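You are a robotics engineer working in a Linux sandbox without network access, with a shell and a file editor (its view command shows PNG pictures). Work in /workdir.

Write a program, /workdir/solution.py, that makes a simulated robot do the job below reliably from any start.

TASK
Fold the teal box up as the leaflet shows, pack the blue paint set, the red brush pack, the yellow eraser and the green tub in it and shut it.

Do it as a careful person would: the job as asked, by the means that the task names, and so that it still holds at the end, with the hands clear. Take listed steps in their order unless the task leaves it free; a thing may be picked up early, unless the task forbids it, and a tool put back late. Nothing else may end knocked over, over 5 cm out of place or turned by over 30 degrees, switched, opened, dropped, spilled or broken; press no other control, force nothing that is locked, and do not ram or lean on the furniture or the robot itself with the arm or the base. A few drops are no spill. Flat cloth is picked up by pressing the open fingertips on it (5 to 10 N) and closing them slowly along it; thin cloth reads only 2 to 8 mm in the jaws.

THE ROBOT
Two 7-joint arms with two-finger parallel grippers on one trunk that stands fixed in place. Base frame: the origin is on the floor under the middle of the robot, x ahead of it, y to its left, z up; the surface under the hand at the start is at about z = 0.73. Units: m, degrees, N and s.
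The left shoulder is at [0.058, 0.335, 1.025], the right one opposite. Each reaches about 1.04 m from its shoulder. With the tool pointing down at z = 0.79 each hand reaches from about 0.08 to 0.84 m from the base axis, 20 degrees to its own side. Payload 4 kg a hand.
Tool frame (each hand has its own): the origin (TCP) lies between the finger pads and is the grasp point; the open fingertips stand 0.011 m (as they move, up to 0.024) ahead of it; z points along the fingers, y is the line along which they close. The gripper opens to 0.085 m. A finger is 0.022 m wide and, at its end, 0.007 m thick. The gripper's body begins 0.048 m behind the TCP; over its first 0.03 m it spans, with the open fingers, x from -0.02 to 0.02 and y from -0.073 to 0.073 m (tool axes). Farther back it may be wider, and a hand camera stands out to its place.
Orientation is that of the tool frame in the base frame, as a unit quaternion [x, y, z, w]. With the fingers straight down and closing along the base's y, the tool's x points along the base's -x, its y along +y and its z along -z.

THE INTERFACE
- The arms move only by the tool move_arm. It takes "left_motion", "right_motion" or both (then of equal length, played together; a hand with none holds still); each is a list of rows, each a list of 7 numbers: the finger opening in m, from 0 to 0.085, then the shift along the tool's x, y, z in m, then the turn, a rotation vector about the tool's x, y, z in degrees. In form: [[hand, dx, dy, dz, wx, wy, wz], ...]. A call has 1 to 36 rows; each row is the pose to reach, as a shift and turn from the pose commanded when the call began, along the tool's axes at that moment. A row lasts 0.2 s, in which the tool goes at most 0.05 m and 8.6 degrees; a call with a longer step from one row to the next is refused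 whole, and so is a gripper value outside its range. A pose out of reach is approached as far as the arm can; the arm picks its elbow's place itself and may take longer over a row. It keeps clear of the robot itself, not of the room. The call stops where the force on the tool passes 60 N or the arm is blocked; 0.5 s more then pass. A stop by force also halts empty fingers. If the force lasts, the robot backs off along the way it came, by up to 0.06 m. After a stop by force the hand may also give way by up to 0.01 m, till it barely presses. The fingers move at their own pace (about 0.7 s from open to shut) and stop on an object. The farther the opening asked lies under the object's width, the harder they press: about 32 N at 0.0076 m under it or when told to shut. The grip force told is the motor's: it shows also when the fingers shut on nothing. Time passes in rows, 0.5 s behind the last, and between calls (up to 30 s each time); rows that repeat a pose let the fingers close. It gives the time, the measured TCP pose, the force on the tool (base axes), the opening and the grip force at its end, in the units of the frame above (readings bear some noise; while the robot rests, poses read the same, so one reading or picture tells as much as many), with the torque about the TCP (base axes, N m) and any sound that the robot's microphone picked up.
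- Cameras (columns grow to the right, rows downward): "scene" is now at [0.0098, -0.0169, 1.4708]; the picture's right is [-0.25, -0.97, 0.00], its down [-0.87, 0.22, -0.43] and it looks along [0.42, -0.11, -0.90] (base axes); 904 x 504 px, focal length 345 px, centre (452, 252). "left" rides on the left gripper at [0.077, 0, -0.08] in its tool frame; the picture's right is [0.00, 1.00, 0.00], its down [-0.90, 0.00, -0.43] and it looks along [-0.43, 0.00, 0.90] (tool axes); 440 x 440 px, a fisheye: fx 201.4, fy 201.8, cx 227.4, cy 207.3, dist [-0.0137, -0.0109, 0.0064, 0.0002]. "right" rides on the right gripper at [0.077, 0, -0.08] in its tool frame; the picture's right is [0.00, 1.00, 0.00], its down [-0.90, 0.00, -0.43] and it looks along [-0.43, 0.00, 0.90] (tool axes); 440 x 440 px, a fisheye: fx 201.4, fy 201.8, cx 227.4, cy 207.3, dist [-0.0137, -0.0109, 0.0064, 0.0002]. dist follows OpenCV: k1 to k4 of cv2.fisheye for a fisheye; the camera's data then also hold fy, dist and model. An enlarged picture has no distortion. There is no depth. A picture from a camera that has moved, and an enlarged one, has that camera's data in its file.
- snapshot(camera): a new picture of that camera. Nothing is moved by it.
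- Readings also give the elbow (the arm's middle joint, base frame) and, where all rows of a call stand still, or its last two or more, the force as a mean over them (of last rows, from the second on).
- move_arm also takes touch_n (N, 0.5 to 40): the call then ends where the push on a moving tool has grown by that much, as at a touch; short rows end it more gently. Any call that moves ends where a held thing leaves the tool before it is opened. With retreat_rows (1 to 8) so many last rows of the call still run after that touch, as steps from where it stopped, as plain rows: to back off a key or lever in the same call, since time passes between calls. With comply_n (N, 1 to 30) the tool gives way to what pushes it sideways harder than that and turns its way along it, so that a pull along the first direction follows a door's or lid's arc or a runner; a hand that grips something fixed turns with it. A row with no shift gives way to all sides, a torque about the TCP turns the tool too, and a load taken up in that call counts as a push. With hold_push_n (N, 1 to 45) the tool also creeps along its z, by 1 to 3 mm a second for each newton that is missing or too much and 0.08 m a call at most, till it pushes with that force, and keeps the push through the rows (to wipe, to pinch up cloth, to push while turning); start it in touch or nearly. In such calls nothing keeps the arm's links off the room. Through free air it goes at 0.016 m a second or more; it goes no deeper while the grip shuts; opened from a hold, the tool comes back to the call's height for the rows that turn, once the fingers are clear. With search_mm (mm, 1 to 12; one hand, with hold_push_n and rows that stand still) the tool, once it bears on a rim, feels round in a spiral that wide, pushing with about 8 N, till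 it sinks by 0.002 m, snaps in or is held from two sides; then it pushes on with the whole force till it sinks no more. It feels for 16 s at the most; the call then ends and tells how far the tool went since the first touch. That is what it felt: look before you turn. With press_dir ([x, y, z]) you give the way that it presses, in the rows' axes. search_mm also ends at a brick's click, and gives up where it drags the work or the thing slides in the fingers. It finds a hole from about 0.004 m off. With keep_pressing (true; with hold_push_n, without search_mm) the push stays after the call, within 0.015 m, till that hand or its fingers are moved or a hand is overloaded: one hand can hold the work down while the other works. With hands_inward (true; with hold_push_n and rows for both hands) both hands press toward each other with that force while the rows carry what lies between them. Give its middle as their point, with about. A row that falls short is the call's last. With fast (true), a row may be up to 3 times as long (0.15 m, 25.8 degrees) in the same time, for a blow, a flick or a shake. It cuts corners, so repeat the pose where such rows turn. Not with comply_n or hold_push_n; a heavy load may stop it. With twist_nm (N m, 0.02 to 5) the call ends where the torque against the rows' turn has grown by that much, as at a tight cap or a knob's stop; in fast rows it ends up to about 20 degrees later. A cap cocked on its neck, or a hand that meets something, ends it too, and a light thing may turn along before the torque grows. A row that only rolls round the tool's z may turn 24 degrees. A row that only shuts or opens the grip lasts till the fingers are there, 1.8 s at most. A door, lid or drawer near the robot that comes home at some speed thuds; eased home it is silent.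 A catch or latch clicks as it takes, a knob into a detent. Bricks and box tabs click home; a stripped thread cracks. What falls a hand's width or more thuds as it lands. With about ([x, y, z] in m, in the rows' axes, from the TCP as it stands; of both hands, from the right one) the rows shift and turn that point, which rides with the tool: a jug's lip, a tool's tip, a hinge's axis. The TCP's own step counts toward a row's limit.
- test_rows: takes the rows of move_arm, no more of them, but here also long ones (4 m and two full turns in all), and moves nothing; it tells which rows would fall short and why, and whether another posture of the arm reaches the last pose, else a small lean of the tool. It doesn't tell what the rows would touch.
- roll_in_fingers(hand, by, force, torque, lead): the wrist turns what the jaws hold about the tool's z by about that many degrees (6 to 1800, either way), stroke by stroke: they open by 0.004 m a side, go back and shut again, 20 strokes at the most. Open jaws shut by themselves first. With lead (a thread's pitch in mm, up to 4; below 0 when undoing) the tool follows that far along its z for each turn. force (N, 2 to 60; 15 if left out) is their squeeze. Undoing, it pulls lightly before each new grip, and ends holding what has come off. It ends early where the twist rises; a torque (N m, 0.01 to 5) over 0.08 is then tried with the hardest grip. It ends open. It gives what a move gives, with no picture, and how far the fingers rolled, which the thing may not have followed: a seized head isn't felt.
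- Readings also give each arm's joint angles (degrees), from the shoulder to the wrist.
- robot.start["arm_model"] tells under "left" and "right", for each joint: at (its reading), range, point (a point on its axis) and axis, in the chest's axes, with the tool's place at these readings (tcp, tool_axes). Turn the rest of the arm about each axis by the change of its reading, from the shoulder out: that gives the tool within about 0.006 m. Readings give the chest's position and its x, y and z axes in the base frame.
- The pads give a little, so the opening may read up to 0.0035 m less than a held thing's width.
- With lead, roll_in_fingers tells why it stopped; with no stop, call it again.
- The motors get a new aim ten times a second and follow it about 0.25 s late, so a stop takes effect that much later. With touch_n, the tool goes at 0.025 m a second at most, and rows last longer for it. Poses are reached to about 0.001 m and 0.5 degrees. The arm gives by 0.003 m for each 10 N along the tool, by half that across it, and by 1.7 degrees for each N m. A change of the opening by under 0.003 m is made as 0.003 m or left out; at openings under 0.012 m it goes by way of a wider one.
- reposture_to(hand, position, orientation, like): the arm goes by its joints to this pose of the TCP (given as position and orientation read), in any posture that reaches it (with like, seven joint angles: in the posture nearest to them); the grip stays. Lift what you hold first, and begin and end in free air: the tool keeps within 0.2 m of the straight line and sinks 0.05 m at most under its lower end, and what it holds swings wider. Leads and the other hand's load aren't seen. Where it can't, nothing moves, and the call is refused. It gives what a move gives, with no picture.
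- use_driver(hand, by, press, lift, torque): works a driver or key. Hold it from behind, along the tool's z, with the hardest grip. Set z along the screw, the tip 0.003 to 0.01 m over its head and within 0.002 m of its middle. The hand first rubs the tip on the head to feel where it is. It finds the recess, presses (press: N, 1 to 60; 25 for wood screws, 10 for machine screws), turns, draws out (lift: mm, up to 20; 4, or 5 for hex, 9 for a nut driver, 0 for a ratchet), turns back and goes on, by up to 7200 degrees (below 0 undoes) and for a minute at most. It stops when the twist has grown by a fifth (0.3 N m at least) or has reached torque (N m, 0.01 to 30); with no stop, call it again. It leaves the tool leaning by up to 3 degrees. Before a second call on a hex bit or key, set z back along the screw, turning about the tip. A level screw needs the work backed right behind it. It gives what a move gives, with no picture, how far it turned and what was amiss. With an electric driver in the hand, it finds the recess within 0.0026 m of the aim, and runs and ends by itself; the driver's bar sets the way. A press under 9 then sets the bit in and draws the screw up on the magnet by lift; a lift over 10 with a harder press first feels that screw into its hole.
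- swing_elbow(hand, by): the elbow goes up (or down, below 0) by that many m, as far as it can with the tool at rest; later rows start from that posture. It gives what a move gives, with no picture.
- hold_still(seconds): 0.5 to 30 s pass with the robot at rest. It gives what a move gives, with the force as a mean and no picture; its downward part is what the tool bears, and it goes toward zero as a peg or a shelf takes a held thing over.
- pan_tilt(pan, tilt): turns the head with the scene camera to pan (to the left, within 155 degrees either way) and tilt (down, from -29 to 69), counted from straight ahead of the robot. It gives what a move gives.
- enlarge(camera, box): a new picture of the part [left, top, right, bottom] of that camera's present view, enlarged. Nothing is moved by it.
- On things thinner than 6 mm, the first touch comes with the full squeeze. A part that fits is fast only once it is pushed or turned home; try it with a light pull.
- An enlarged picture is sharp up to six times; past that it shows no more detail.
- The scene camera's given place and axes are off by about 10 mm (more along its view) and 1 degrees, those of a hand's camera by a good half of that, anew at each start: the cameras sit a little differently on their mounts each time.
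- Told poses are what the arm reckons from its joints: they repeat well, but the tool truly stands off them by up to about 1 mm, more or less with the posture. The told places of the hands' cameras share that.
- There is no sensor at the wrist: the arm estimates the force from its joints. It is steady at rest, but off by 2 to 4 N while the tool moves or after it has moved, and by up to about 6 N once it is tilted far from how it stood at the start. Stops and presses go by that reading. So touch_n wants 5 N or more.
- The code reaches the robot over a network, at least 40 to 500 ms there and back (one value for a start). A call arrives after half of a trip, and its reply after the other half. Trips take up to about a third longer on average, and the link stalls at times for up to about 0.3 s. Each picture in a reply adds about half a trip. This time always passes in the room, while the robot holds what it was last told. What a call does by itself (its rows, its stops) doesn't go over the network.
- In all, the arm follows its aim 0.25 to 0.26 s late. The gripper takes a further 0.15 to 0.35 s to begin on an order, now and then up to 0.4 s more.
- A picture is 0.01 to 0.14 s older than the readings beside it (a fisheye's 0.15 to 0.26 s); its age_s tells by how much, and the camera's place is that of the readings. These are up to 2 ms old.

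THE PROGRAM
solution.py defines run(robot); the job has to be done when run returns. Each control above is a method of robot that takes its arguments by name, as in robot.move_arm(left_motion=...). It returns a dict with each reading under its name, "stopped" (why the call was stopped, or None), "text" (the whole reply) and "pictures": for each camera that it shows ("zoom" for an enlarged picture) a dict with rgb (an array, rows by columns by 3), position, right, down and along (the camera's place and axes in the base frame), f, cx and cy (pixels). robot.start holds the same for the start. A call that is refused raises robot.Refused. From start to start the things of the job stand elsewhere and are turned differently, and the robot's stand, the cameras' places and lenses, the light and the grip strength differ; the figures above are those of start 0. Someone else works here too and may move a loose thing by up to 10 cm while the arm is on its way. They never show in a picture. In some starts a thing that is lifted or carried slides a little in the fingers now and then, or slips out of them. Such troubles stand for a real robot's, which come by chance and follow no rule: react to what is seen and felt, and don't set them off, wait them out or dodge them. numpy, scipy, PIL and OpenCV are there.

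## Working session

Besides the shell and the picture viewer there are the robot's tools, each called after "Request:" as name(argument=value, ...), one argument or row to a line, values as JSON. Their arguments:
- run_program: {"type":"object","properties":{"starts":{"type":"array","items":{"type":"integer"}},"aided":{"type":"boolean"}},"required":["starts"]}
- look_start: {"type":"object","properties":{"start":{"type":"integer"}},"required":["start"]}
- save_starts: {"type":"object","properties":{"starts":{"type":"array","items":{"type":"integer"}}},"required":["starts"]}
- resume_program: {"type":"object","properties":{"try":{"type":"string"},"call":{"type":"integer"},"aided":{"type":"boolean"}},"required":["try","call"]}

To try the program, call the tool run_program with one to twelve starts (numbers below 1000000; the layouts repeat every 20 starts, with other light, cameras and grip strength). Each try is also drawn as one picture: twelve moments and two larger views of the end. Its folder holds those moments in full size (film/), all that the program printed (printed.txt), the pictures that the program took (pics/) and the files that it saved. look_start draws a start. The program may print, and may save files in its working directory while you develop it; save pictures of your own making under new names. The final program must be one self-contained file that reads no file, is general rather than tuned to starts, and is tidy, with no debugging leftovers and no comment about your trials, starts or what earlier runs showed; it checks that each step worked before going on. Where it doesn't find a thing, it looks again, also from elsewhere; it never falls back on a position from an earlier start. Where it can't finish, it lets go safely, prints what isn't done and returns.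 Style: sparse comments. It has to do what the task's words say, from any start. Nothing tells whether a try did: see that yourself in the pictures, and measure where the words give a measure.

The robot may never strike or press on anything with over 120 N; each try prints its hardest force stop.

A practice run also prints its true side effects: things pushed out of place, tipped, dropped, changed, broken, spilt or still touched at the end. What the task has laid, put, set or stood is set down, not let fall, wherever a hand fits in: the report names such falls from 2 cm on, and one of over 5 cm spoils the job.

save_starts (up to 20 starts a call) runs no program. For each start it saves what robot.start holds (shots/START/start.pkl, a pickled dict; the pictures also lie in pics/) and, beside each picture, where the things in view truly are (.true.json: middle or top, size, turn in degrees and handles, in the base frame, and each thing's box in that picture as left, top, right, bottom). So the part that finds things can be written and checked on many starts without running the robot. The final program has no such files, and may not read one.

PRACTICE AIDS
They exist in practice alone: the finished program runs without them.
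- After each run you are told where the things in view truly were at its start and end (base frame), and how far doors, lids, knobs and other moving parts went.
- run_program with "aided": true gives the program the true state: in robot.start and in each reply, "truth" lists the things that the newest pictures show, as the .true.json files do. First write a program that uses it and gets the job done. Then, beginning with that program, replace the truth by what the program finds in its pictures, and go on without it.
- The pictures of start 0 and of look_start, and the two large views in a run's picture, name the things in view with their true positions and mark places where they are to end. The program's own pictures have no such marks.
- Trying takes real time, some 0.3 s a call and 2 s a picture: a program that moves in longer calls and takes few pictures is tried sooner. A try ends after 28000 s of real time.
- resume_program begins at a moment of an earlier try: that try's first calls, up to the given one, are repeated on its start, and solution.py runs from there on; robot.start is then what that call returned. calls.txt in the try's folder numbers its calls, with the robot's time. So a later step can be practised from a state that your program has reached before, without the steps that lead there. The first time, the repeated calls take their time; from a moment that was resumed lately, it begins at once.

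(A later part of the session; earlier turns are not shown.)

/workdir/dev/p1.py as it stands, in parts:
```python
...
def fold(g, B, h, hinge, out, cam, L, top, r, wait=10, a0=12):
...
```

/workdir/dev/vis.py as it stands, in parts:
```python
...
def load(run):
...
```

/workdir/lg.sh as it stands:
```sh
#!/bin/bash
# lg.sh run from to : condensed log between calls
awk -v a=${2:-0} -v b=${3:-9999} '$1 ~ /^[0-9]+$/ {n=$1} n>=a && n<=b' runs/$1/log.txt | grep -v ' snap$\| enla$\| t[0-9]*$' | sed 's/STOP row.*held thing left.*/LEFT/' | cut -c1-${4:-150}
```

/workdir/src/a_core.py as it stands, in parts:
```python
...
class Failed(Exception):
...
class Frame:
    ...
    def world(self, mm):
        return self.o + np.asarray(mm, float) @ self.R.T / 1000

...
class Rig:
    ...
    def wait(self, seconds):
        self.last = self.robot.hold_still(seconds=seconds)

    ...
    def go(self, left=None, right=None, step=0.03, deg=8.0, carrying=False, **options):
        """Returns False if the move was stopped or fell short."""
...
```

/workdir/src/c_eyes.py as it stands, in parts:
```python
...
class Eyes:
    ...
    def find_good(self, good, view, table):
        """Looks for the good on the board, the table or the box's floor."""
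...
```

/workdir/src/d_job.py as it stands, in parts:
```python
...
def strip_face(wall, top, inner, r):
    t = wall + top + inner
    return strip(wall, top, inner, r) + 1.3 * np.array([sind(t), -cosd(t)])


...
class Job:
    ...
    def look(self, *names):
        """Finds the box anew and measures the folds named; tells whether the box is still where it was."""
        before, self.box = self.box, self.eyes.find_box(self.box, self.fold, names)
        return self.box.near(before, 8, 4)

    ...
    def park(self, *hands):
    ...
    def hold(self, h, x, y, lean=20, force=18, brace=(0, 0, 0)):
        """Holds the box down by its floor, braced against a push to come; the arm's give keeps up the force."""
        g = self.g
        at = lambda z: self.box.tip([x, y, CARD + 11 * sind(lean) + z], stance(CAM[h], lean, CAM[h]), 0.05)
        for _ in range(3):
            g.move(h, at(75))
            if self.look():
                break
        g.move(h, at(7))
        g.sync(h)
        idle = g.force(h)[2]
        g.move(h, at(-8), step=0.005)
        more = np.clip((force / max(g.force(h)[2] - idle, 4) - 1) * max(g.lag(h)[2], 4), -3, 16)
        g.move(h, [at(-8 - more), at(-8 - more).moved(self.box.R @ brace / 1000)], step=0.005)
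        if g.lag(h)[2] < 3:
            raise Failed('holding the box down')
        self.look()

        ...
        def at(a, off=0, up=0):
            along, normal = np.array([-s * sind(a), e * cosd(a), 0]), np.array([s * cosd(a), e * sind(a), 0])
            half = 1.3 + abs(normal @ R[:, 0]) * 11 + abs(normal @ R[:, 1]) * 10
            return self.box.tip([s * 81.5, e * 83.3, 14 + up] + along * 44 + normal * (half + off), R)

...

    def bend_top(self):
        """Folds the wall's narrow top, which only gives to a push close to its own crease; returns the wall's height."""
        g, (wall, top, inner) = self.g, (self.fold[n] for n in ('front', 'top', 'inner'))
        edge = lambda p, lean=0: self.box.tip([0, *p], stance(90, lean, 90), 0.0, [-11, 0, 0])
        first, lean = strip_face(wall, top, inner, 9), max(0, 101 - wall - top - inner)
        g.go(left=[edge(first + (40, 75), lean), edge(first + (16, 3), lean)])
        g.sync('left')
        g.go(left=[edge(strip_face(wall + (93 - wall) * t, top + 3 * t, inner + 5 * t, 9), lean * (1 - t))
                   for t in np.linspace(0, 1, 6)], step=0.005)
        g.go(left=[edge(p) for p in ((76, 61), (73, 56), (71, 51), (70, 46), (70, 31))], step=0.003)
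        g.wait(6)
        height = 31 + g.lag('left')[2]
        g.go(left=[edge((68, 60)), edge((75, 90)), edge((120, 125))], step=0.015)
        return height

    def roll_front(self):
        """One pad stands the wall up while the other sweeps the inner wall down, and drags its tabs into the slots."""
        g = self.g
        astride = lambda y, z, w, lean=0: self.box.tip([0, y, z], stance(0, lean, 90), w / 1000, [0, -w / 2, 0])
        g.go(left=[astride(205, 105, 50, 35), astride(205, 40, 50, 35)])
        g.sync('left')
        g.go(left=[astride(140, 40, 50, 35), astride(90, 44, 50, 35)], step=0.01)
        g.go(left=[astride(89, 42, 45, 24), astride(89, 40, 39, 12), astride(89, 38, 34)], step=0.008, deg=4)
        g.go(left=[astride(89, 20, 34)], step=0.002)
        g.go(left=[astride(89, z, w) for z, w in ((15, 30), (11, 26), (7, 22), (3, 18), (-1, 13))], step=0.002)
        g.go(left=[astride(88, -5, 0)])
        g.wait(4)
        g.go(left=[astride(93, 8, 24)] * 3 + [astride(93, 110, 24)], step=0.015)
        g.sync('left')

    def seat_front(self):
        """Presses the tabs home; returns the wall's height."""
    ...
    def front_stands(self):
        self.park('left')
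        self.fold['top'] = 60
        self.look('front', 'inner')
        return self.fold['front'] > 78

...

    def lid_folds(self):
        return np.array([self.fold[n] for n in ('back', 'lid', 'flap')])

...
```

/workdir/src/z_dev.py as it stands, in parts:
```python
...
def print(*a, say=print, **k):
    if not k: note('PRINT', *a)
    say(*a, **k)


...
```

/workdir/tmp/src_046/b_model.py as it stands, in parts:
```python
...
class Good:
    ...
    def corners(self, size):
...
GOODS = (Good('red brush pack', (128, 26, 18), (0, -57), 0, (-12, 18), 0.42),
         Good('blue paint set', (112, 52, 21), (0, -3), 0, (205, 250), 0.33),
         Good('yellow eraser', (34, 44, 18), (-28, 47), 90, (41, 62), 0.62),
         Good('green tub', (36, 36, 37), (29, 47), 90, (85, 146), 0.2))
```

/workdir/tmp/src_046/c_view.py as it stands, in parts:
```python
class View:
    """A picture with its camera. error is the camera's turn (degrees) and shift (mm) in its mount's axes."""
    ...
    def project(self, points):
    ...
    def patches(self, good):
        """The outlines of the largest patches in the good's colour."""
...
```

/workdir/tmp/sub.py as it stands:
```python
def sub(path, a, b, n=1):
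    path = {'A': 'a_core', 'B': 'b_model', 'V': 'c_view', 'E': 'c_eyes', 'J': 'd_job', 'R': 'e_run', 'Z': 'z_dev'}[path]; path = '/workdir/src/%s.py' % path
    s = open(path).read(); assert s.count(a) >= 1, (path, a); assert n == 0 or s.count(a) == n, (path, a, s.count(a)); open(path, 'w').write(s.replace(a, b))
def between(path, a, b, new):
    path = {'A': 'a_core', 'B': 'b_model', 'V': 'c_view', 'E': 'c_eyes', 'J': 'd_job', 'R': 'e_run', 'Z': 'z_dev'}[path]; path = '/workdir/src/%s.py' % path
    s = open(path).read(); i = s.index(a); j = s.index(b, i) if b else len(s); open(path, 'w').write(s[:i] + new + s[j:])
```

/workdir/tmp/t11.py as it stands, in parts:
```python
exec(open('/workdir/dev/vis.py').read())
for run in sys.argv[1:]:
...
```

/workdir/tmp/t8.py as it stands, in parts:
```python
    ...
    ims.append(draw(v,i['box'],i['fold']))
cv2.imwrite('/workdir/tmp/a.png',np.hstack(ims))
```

```bash
cd /workdir; cp -r src tmp/src_052; ./lg.sh 052_start16 159 330 | grep -v 'hold:\|park:' | cut -c1-140
```

```text
    saw F 38/39 I 32/30
160 bend_top:925 t401 L(0,162,42.2) w0.0
161 bend_top:927 t407 L(-0,91,66.8) e(-1,2,0) F(0,6,3) w0.0 I35 T6 F90 EF+ 90
162 bend_top:929 t410 L(0,80,53.0) e(-0,-1,22) F(-8,9,34) w0.0 T89 I30
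163 bend_top:930 t417 T93
164 bend_top:932 t420 L(-1,132,125.4) w0.0 T54 F52 EF+ 87
165 roll_front:939 t423 L(0,185,54.2) w50.1
166 roll_front:941 t427 L(-0,70,58.7) w50.4 F86 EF+ 89
167 roll_front:942 t429 L(-1,72,39.4) w33.9 T80 I40 F90
168 roll_front:943 t432 L(-0,72,21.5) F(-0,-0,6) w33.9 T92 I48
169 roll_front:944 t434 L(-1,76,13.2) e(-1,-6,14) w24.0 R(1,-26,8.7) e(2,-2,12) w48.9 I62 T97 S+ 90 LEFT
170 roll_front:944 t435 R(1,-25,8.2) e(2,-2,11) F(-4,-5,30) w51.6
171 roll_front:944 t438 L(-1,78,12.8) e(-1,-4,14) F(-4,2,19) w20.4 I78 T86
172 roll_front:945 t439 L(-1,79,13.2) e(-1,-9,18) F(-6,-2,24) w19.2 I84 T82
173 roll_front:946 t444 I92 T78
174 roll_front:947 t446 L(-0,81,110.4) w23.7 I52 S+ 88 T56 F52 EF- 89 EF+ 87
    saw F 48/52 I 49/52
177 bend_top:925 t452 L(1,138,55.5) w0.0
178 bend_top:927 t456 L(-1,82,55.1) w0.0 I54 T61 F60
179 bend_top:929 t459 L(-0,80,52.2) e(-0,-0,21) F(-10,7,36) w0.0 I65 T55 EF- 92 EF+ 92 S+ 90
180 bend_top:930 t466 I62 T57 EF- 101 EF+ 101 S- 90
181 bend_top:932 t468 L(-0,132,125.4) w0.0 S- 89 S+ 88 I52 EF- 91 F52 EF+ 87
182 roll_front:939 t472 L(-0,185,53.9) w49.5
183 roll_front:941 t476 L(0,70,58.8) w50.1 F86 EF+ 89
184 roll_front:942 t478 L(0,72,38.4) w34.8 T65 I59 F89
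185 roll_front:943 t481 L(0,73,20.3) w34.8 I68 T76
186 roll_front:944 t485 L(1,81,9.6) e(1,-1,11) F(-5,-1,18) w15.6 I99 T73
187 roll_front:945 t487 L(1,84,8.4) e(1,-4,14) F(-3,-3,21) w9.3 I109 T71
188 roll_front:946 t491 I104 T76
189 roll_front:947 t494 L(0,81,110.2) w24.3 T77 I102
    saw F 84/90 I 34/101
192 seat_front:954 t500 L(1,82,61.8) w0.0
193 seat_front:956 t503 L(1,81,52.8) e(0,-1,23) F(-9,8,36) w0.0 T89 I90 F91 !! heard click, click
195 seat_front:959 t509 L(-0,82,110.0) w0.0
    saw F 84/89 I 51/88
== stage 5 raise_back (after call 199)
    saw EB- 93/92 EB+ 91/91
207 lift_lid:996 t528 R(1,-338,27.8) w30.0
208 lift_lid:998 t530 R(0,-328,3.9) e(0,-5,1) F(-0,-6,4) w30.9
209 lift_lid:999 t535 R(-0,-240,172.1) e(-0,-3,1) w30.9 P6
211 lift_lid:1001 t543 R(-1,-359,153.4) w30.0 P1
    saw B 1/-0 L 22/-0 P 3/1
213 swing_back:1006 t546 R(-1,-361,97.9) w69.9
214 swing_back:1008 t549 R(1,-314,76.0) w69.9 L22
215 pinch:989 t551 R(1,-307,73.0) w2.7
216 swing_back:1010 t558 L(2,25,7.3) e(2,-3,15) F(-4,-0,22) w50.7 R(1,-3,217.1) e(1,-1,-2) w2.7 box(1,-3 y-0 t1) P-12 B90 L28
218 swing_back:1012 t564 R(1,-233,184.6) w2.7 P-2 L18
219 swing_back:1014 t567 R(0,-275,243.0) w84.9
    saw B 36/90 L 21/18 P -3/-1
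== stage 6 fold_lid (after call 220)
221 bend_wing:1038 t570 R(-117,-200,142.6) w84.9 box(1,-0 y-0 t0)
222 pinch:989 t572 R(-112,-194,133.2) w2.7
223 bend_wing:1040 t580 R(-48,-192,137.1) F(-6,-3,1) w4.5 W- 147 P-32 L11
225 bend_wing:1042 t595 R(-78,-176,148.7) w3.3 W- 88 P-16 L13
226 bend_wing:1044 t598 R(-79,-237,241.0) w34.8
227 bend_wing:1045 t602 R(1,-276,243.9) w85.2
    saw B 39/90 L 13/13 W- 89/88
    saw W- 89/88
230 bend_wing:1038 t606 R(118,-196,146.9) w85.2
231 pinch:989 t609 R(112,-191,137.0) w2.7
232 bend_wing:1040 t616 R(49,-178,146.3) e(2,-1,0) w4.5 W+ 147 P-32
234 bend_wing:1042 t632 R(79,-162,156.4) w2.7 W+ 88 P-16 L16
235 bend_wing:1044 t635 R(79,-221,249.6) w34.8
236 bend_wing:1045 t638 R(1,-275,243.6) w85.2
    saw B 43/90 L 13/16 W+ 86/88
    saw W+ 86/88
239 bend_flap:1051 t642 R(1,-238,196.4) w85.2
240 pinch:989 t643 R(1,-230,185.7) w2.7 P-5 L20
241 bend_flap:1053 t650 R(1,-277,52.1) w2.7 P137 L12
243 bend_flap:1055 t660 R(1,-238,154.7) w2.7 P81 L19
244 bend_flap:1057 t663 R(1,-196,215.1) w39.9
245 bend_flap:1058 t665 R(1,-330,300.5) w39.9 B11
    saw B 11/11 L 19/19 P 80/80
    saw P 80/80
== stage 7 pack (after call 249)
    good m0.2 red brush pack [ 68. 368.] z12 err [-0.  1.] y0 foot12
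251 pick:1104 t673 L(69,367,109.6) w45.3
    good m0.4 red brush pack [ 68. 367.] z12 err [-1.  1.] y-0 foot12
253 pick:1114 t676 L(69,367,20.0) w45.3
254 pick:1115 t677 L(69,367,18.0) w25.5
256 put:1127 t682 L(-1,-57,71.2) w25.5 box(-0,-0 y0 t0)
258 put:1131 t684 L(-1,-57,71.5) w25.5
    held red brush pack [ -2. -56.] z66 err [-0. -0.] y-0 foot65
260 put:1137 t686 L(-1,-57,8.8) w25.5
261 put:1139 t689 L(-1,-57,98.9) w30.9
    good m0.3 red brush pack [ -3. -57.] z3 err [-2.  0.] y0 foot3
    good m0.5 blue paint set [-15. 390.] z12 err [-1.  1.] y0 foot12
265 pick:1104 t695 L(-16,390,114.2) w70.8
    good m4.0 blue paint set [-17. 390.] z12 err [-2.  1.] y-2 foot12
267 pick:1114 t698 L(-18,391,23.1) w70.8
268 pick:1115 t699 L(-17,390,19.1) w52.5
270 put:1127 t705 L(-0,-3,70.2) e(-0,0,-2) w51.9
272 put:1131 t706 L(-1,-2,71.1) w51.9
    held blue paint set [-1. -2.] z66 err [-1.  0.] y-0 foot63
274 put:1137 t709 L(-1,-2,9.7) F(-2,-1,6) w51.9
275 put:1139 t712 L(-1,-2,98.5) e(-1,1,-2) w57.6
    good m0.5 blue paint set [-2. -2.] z3 err [-1.  0.] y-0 foot3
    good m0.4 yellow eraser [-96. 458.] z12 err [0. 1.] y-0 foot12
279 pick:1104 t720 L(-97,458,113.2) w63.6
    good m0.8 yellow eraser [-97. 459.] z12 err [-0.  1.] y2 foot12
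281 pick:1114 t722 L(-97,458,23.2) w63.6
282 pick:1115 t724 L(-97,458,19.3) w43.5
284 put:1127 t729 L(-28,47,71.0) w43.5
286 put:1131 t730 L(-28,47,72.2) w43.5
    held yellow eraser [-29.  48.] z66 err [-1.  1.] y-1 foot65
288 put:1137 t733 L(-28,47,10.3) F(-1,-1,6) w43.5
289 put:1139 t735 L(-28,47,99.4) w48.9
    good m0.5 yellow eraser [-29.  44.] z3 err [-1. -3.] y0 foot3
    good m1.1 green tub [-120.  377.] z12 err [1. 0.] y-70 foot12
293 pick:1104 t742 L(-121,376,119.9) w54.9
    good m0.4 green tub [-120.  377.] z12 err [1. 0.] y-69 foot12
295 pick:1114 t744 L(-121,376,29.9) w54.9
296 pick:1115 t746 L(-121,377,27.0) w36.0
298 put:1127 t750 L(29,47,81.9) w36.0
300 put:1131 t752 L(29,47,81.7) w36.0
    held green tub [29. 50.] z66 err [0. 1.] y-71 foot66
302 put:1137 t754 L(29,47,18.1) w36.0
303 put:1139 t757 L(30,47,108.8) w40.8
    good m2.5 green tub [27. 43.] z3 err [-2. -5.] y22 foot3
== stage 8 shut (after call 305)
    saw B 12/11 L 18/19 P 80/80 W- 89/88 W+ 88/88
307 shut:1172 t765 L(0,97,31.2) w60.0 R(-0,-341,75.0) w0.0
308 shut:1174 t768 R(-0,-210,162.4) w0.0 L30
309 shut:1175 t772 R(-1,-139,40.0) w0.0 B41
310 shut:1177 t775 R(-0,-93,58.1) w0.0 B90
312 shut:1180 t783 R(-1,-29,77.1) w0.0 L69
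313 shut:1182 t788 L(1,81,142.6) w60.0
314 shut:1183 t790 L(1,71,105.3) w60.0
315 shut:1184 t793 R(-0,-99,26.5) w0.0 L66
316 shut:1186 t796 L(1,45,67.2) w60.0 B88 P95 L80
317 shut:1187 t798 L(1,83,42.6) w60.0 box(-0,2 y0 t0) B90 P89 L91
319 shut:1189 t805 L(0,191,158.6) w60.0 R(-0,-230,148.5) w0.0
    saw B 89/90 L 90/91
```

View /workdir/runs/052_start16/film.png

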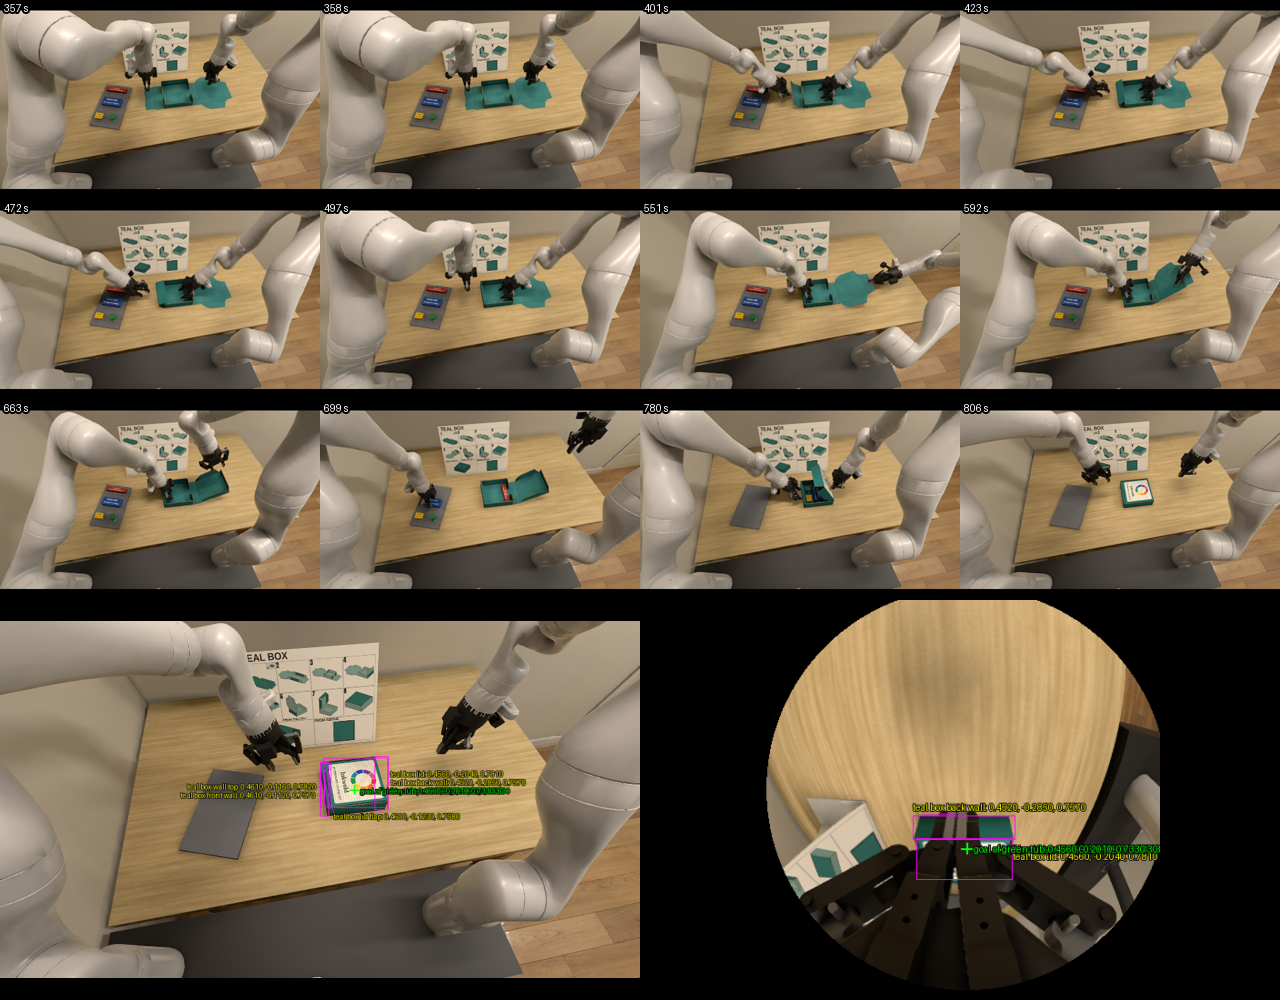

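```bash
cd /workdir; python3 - <<'E'
exec(open('/workdir/tmp/sub.py').read())
sub('J', '''        g.go(left=[astride(89, 20, 34)], step=0.002)
        g.go(left=[astride(89, z, w) for z, w in ((15, 30), (11, 26), (7, 22), (3, 18), (-1, 13))], step=0.002)
        g.go(left=[astride(88, -5, 0)])
        g.wait(4)
''', '''        g.go(left=[astride(89, 22, 34), astride(89, 17, 29), astride(89, 17, 23), astride(89, 19, 17)], step=0.002)
        g.go(left=astride(89, 20, 0))
        g.wait(2)
        g.go(left=astride(89, -3, 0), step=0.005)
        g.wait(3)
''')
sub('J', '"""One pad stands the wall up while the other sweeps the inner wall down, and drags its tabs into the slots."""', '"""One pad stands the wall up while the other sweeps the inner wall down, till its tabs catch in the slots."""')
sub('J', "def bend_top(self):", "def bend_top(self, r):")
sub('J', "strip_face(wall, top, inner, 9), max", "strip_face(wall, top, inner, r), max")
sub('J', "inner + 5 * t, 9), lean", "inner + 5 * t, r), lean")
between('J', "        for _ in range(3):\n            self.bend_top()", "    def lid_folds(", '''        for r in (9, 11, 13):
            if self.fold['top'] < 30 and self.bend_top(r) < 57:
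                self.fold.update(front=50, top=55)
            elif self.fold['top'] < 30:
                self.look('front', 'inner')
        for _ in range(3):
            self.roll_front()
            if self.front_stands() and self.seat_front() < 55.5 and self.front_stands():
                self.fold.update(front=90, top=90, inner=90)
                self.park()
                return
        raise Failed('locking the front wall')

''')
sub('J', '''        self.park('left')
        self.fold['top'] = 60
''', '''        self.park('left')
        self.fold['top'] = 70
''')
E
cat > tmp/t12.py <<'E'
exec(open('/workdir/dev/vis.py').read())
d='/workdir/runs/'+sys.argv[1]; I=load(sys.argv[1]); k=pickle.load(open(sorted(glob.glob(d+'/stage*.pkl'))[-1],'rb'))
ims=[]
for a in sys.argv[2:]:
    n,gi=map(int,a.split(':')); i=[i for i in I if i['n']==n][0]; v=View(i['pic'],np.array(k['error'][i['camera']]),i['mount']); g=GOODS[gi]
    im=np.ascontiguousarray(v.picture['rgb'][...,::-1]); s=Eyes(None).find_good(g,v,0.73)
    for hull in v.patches(g): cv2.polylines(im,[hull],True,(0,255,255),1)
    if s:
        print(n,s.misfit,s.size)
        for u,w in v.project(s.at.world(g.corners(s.size))): cv2.circle(im,(int(u),int(w)),1,(0,0,255),-1)
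    ims.append(cv2.resize(im,None,fx=440/im.shape[0],fy=440/im.shape[0]))
cv2.imwrite('/workdir/tmp/a.png',np.hstack(ims))
E
python3 tmp/t12.py 052_start16 266:1 304:3 290:2
```

```text
Traceback (most recent call last):
  File "/workdir/tmp/t12.py", line 2, in <module>
    d='/workdir/runs/'+sys.argv[1]; I=load(sys.argv[1]); k=pickle.load(open(sorted(glob.glob(d+'/stage*.pkl'))[-1],'rb'))
                                      ~~~~^^^^^^^^^^^^^
  File "<string>", line 10, in load
AssertionError: (45, 44)
```

View /workdir/tmp/a.png

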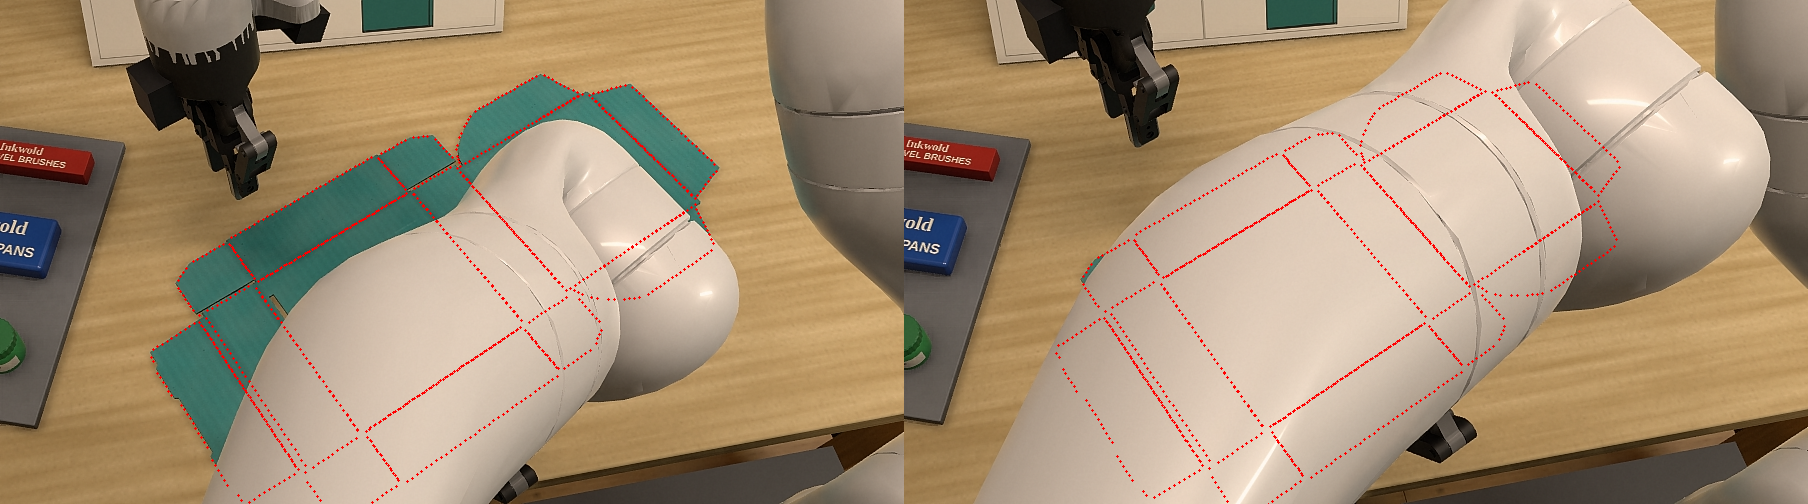

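```bash
cd /workdir && ls && wc -l src/*.py && cat src/mk.py
```

```text
__pycache__
dev
last.sh
lg.sh
pics
runs
sheet.py
shots
solution.py
src
start0
tmp
  170 src/a_core.py
  103 src/b_model.py
  115 src/c_eyes.py
  165 src/c_view.py
  641 src/d_job.py
   30 src/e_run.py
   11 src/mk.py
   56 src/t_truth.py
  141 src/z_dev.py
 1432 total
"""mk.py [truth|eyes|final] [run stage [last]] -> solution.py"""
import sys, glob, pickle, base64, py_compile
mode = sys.argv[1]; rd = lambda n: open('/workdir/src/' + n + '.py').read()
parts = {'truth': ['a_core', 't_truth', 'd_job', 'z_dev'], 'eyes': ['a_core', 'b_model', 'c_view', 'c_eyes', 'd_job', 'e_run', 'z_dev'], 'final': ['a_core', 'b_model', 'c_view', 'c_eyes', 'd_job', 'e_run']}[mode]
s = ''.join(map(rd, parts))
if len(sys.argv) > 2:
    if sys.argv[2] != '-':
        d = sorted(glob.glob('/workdir/runs/%s*' % sys.argv[2]))[0]; b = open('%s/stage%s.pkl' % (d, sys.argv[3]), 'rb').read(); n = pickle.loads(b)['n']
        s += '\nSTAGE, FIRST, KEPT = %s, %d, %r\n' % (sys.argv[3], n, base64.b64encode(b).decode()); print('resume', d.split('/')[-1], 'call', n)
    if len(sys.argv) > 4: s += 'LAST = %s\n' % sys.argv[4]
open('/workdir/solution.py', 'w').write(s); py_compile.compile('/workdir/solution.py', doraise=True); print(len(s.split('\n')), 'lines')
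```

```bash
cd /workdir && cat src/a_core.py src/b_model.py
```

```text
"""Folds the teal box as its leaflet shows, packs the four goods and shuts it.

Box frame (mm): origin on the table under the middle of the floor, Y toward the front wall,
X along that wall and away from the robot.
"""
import re
from itertools import permutations, product

import cv2
import numpy as np
from scipy.ndimage import map_coordinates
from scipy.optimize import least_squares
from scipy.spatial.transform import Rotation as Rot

HANDS = ('left', 'right')
EX, EY, EZ = np.eye(3)


class Failed(Exception):
    pass


def sind(a):
    return np.sin(np.radians(a))


def cosd(a):
    return np.cos(np.radians(a))


def wrap(a, period=360):
    return (a + period / 2) % period - period / 2


def turn(axis, deg):
    return Rot.from_rotvec(np.asarray(axis) / np.linalg.norm(axis) * np.radians(deg)).as_matrix()


def tip_ahead(opening):
    s = (opening / 2 - 0.0055) / 0.0575
    return 0.011 + 0.0575 * (np.sqrt(1 - s * s) - 0.766)


def stance(cam, lean=0.0, toward=0.0):
    """Fingers down, the hand's camera at heading cam, the hand leaning toward heading toward."""
    x = turn(EZ, cam) @ EX
    return turn(turn(EZ, toward) @ EY, lean) @ np.column_stack([x, np.cross(-EZ, x), -EZ])


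class Pose:
    def __init__(self, p, R, w):
        self.p, self.R, self.w = np.array(p, float), R, w

    def moved(self, d=(0, 0, 0), w=None):
        return Pose(self.p + d, self.R, self.w if w is None else w)

    def backed(self, d, w=None):
        return self.moved(-self.R[:, 2] * d, w)

    def angle(self, other):
        return np.degrees(Rot.from_matrix(self.R.T @ other.R).magnitude())

    def toward(self, other, t):
        r = Rot.from_matrix(self.R.T @ other.R).as_rotvec()
        return Pose(self.p + (other.p - self.p) * t, self.R @ Rot.from_rotvec(r * t).as_matrix(), other.w)


class Frame:
    def __init__(self, o, yaw):
        self.o, self.yaw, self.R = np.array(o, float), yaw, turn(EZ, yaw)

    def world(self, mm):
        return self.o + np.asarray(mm, float) @ self.R.T / 1000

    def local(self, p):
        return (np.asarray(p) - self.o) @ self.R * 1000

    def toward(self, other, t):
        return Frame(self.o + (other.o - self.o) * t, self.yaw + wrap(other.yaw - self.yaw) * t)

    def near(self, other, mm, deg=180, period=360):
        return np.linalg.norm(self.local(other.o)[:2]) < mm and abs(wrap(self.yaw - other.yaw, period)) <= deg

    def tip(self, mm, R, w=0.0, at=(0, 0, 0)):
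        """The pose that brings at (mm, tool axes, from between the fingertips) to mm."""
        R = self.R @ R
        return Pose(self.world(mm) - R @ (np.array(at) / 1000 + EZ * tip_ahead(w)), R, w)


class Rig:
    """Moves the hands through absolute poses."""

    def __init__(self, robot):
        self.robot, self.last = robot, robot.start
        self.cmd = {h: self.measured(h) for h in HANDS}

    def measured(self, h):
        r = self.last
        return Pose(r[h + '_position'], Rot.from_quat(r[h + '_orientation']).as_matrix(), r[h + '_grip_width'])

    def force(self, h):
        return np.array(self.last[h + '_wrist_force'])

    def lag(self, h):
        """How far the hand is pushed off its commanded place, in mm."""
        return (self.measured(h).p - self.cmd[h].p) * 1000

    def sync(self, *hands):
        for h in hands or HANDS:
            self.cmd[h] = self.measured(h).moved(w=self.cmd[h].w)

    def wait(self, seconds):
        self.last = self.robot.hold_still(seconds=seconds)

    def rows(self, paths, step, deg):
        rows, at = {h: [] for h in paths}, self.cmd
        for i in range(max(map(len, paths.values()))):
            to = {h: p[min(i, len(p) - 1)] for h, p in paths.items()}
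            n = max(max(np.linalg.norm(to[h].p - at[h].p) / step, at[h].angle(to[h]) / deg) for h in paths)
            n = max(1, int(np.ceil(n - 1e-6)))
            for h in paths:
                rows[h] += [at[h].toward(to[h], (j + 1) / n) for j in range(n)]
            at = to
        return rows

    def play(self, rows, options):
        motion = {}
        for h, poses in rows.items():
            c, self.cmd[h] = self.cmd[h], poses[-1]
            motion[h + '_motion'] = [[float(np.clip(q.w, 0, 0.085)), *map(float, c.R.T @ (q.p - c.p)),
                                      *map(float, Rot.from_matrix(c.R.T @ q.R).as_rotvec(degrees=True))] for q in poses]
        self.last = self.robot.move_arm(**motion, **options)
        short = any(np.linalg.norm(self.lag(h)) > 8 + np.linalg.norm(self.force(h))
                    or self.measured(h).angle(self.cmd[h]) > 15 for h in rows)
        return self.last['stopped'] or short and 'out of reach'

    def go(self, left=None, right=None, step=0.03, deg=8.0, carrying=False, **options):
        """Returns False if the move was stopped or fell short."""
        paths = {h: p if isinstance(p, list) else [p] for h, p in zip(HANDS, (left, right)) if p is not None}
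        for _ in range(40):
            rows, done = self.rows(paths, step, deg), 36
            why = self.play({h: r[:done] for h, r in rows.items()}, options)
            if why:
                row = re.search(r'row (\d+)', why)
                done = int(row.group(1)) - 1 if row else 0
                for h in paths:
                    self.cmd[h] = rows[h][min(done, len(rows[h]) - 1)]
                # A stop also takes the push off the hand that holds the box down.
                pressing = {h: [self.cmd[h]] for h in HANDS if h not in paths and self.lag(h)[2] > 3}
                self.sync()
                if pressing and self.play(self.rows(pressing, 0.006, deg), {}):
                    self.sync()
                # Card that springs off a finger is told as a held thing leaving the tool.
                if carrying or 'left the tool' not in why:
                    return False
            paths = {h: r[done:] for h, r in rows.items()}
            if not any(paths.values()):
                return True
        return False

    def move(self, h, path, **options):
        return self.go(**{h: path}, **options)

    def both(self, pairs, **options):
        return self.go(**{h: [p[h] for p in pairs] for h in HANDS}, **options)

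    def reposture(self, h, pose):
        self.last = self.robot.reposture_to(hand=h, position=pose.p.tolist(), like=[0, 40, 0, 90, 0, 60, 0],
                                            orientation=Rot.from_matrix(pose.R).as_quat().tolist())
        self.sync(h)


CARD = 2.6
EAR_FOOT = 85


def mirrored(half):
    return [(-x, y) for x, y in half[:1]] + half + [(-x, y) for x, y in half[:0:-1]]


def blank():
    """name: (parent, outline as it lies flat); an outline runs anticlockwise and begins with its crease."""
    shapes = {
        'floor': (None, mirrored([(81.5, -86.6), (81.5, 86.6)])),
        'front': ('floor', mirrored([(82, 86.6), (82, 137.8)])),
        'top': ('front', mirrored([(82, 137.8), (82, 144.5)])),
        'inner': ('top', mirrored([(78.5, 144.5), (76.5, 194.7), (63, 194.7), (61, 197.2), (28, 197.2), (26, 194.7)])),
        'back': ('floor', mirrored([(-82, -86.6), (-82, -137.7)])),
        'lid': ('back', mirrored([(-77.5, -137.7), (-77.5, -300.7)])),
        'flap': ('lid', mirrored([(-72.4, -300.7), (-60.4, -343.7)]))}
    ear = lambda end: [(EAR_FOOT, 83.3), (130.8, 83.3), (130.8, end - 20), (120, end), (EAR_FOOT, end)]
    for s, tag in ((-1, '-'), (1, '+')):
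        for name, parent, outline, e in (
                ('side', 'floor', [(81.5, 83.3), (81.5, -83.3), (132.7, -83.3), (132.7, 83.3)], 1),
                ('front ear', 'side' + tag, ear(143.7), 1), ('back ear', 'side' + tag, ear(141.5), -1),
                ('wing', 'lid', [(77.5, -142.7), (77.5, -295), (120, -278), (120, -190), (109.5, -170.7),
                                 (101.5, -158.2), (91.5, -148.2)], 1)):
            points = [(s * x, e * y) for x, y in outline]
            shapes[name + tag] = parent, points if s * e > 0 else points[1::-1] + points[:1:-1]
    return shapes


class Panel:
    def __init__(self, parent, outline):
        corners = np.array([(x, y, CARD / 2) for x, y in outline])
        self.parent, self.pivot, self.axis = parent, corners[0], corners[1] - corners[0]
        points, tangents = [], []
        for a, b in zip(corners, np.roll(corners, -1, 0)):
            if abs(a[0]) == abs(b[0]) == EAR_FOOT:
                continue
            length = np.linalg.norm(b - a)
            for s in np.linspace(0, 1, int(length / 5) + 2)[1:-1]:
                points.append(a + (b - a) * s)
                tangents.append((b - a) / length)
        self.points, self.tangents = np.array(points), np.array(tangents)


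PANELS = {name: Panel(*shape) for name, shape in blank().items()}
FLAT = dict.fromkeys(PANELS, 0.0)


def descendants(name):
    return [name] + [d for n, p in PANELS.items() if p.parent == name for d in descendants(n)]


def outline(box, fold, eye, names=PANELS):
    """Points on the edges of the faces that look toward eye, the edges' directions and their outward normals."""
    placed = {'floor': (np.eye(3), np.zeros(3))}

    def place(name):
        if name not in placed:
            panel = PANELS[name]
            (R, t), bend = place(panel.parent), turn(panel.axis, fold[name])
            placed[name] = R @ bend, t + R @ (panel.pivot - bend @ panel.pivot)
        return placed[name]

    parts, eye = [], box.local(eye)
    for name in names:
        (R, t), panel = place(name), PANELS[name]
        points, tangents = panel.points @ R.T + t, panel.tangents @ R.T
        face = R[:, 2] * np.sign(R[:, 2] @ (eye - points[0]))
        parts.append((points + face * CARD / 2, tangents, panel.tangents[:, [1, 0, 2]] * [1, -1, 0] @ R.T))
    points, tangents, normals = map(np.vstack, zip(*parts))
    return box.world(points), tangents @ box.R.T, normals @ box.R.T


class Good:
    """size is (along the fingers' width, between the fingers, height); place and heading are in the box frame."""

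    def __init__(self, name, size, place, heading, hues, saturation):
        self.name, self.size, self.place, self.heading = name, size, place, heading
        self.hues, self.saturation, self.round = hues, saturation, size[0] == size[1]

    def postures(self):
        """Its size upright, then as it may lie after a fall."""
        if self.round:
            return [self.size, self.size[::-1]]
        return [self.size] + [s for s in permutations(self.size) if s[0] > s[1] and s[2] != self.size[2] and s[2] < 40]

    def corners(self, size):
        x, y, z = np.array(size) / 2
        ring = [(cosd(a), sind(a)) for a in range(0, 360, 15)]
        if not self.round:
            return np.array(list(product((-x, x), (-y, y), (0, 2 * z))))
        if size == self.size:
            return np.array([(x * c, y * s, h) for c, s in ring for h in (0, 2 * z)])
        return np.array([(end, y * c, z + z * s) for c, s in ring for end in (-x, x)])


GOODS = (Good('red brush pack', (128, 26, 18), (0, -57), 0, (-12, 18), 0.42),
         Good('blue paint set', (112, 52, 21), (0, -3), 0, (205, 250), 0.33),
         Good('yellow eraser', (34, 44, 18), (-28, 47), 90, (41, 62), 0.62),
         Good('green tub', (36, 36, 37), (29, 47), 90, (85, 146), 0.2))
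```

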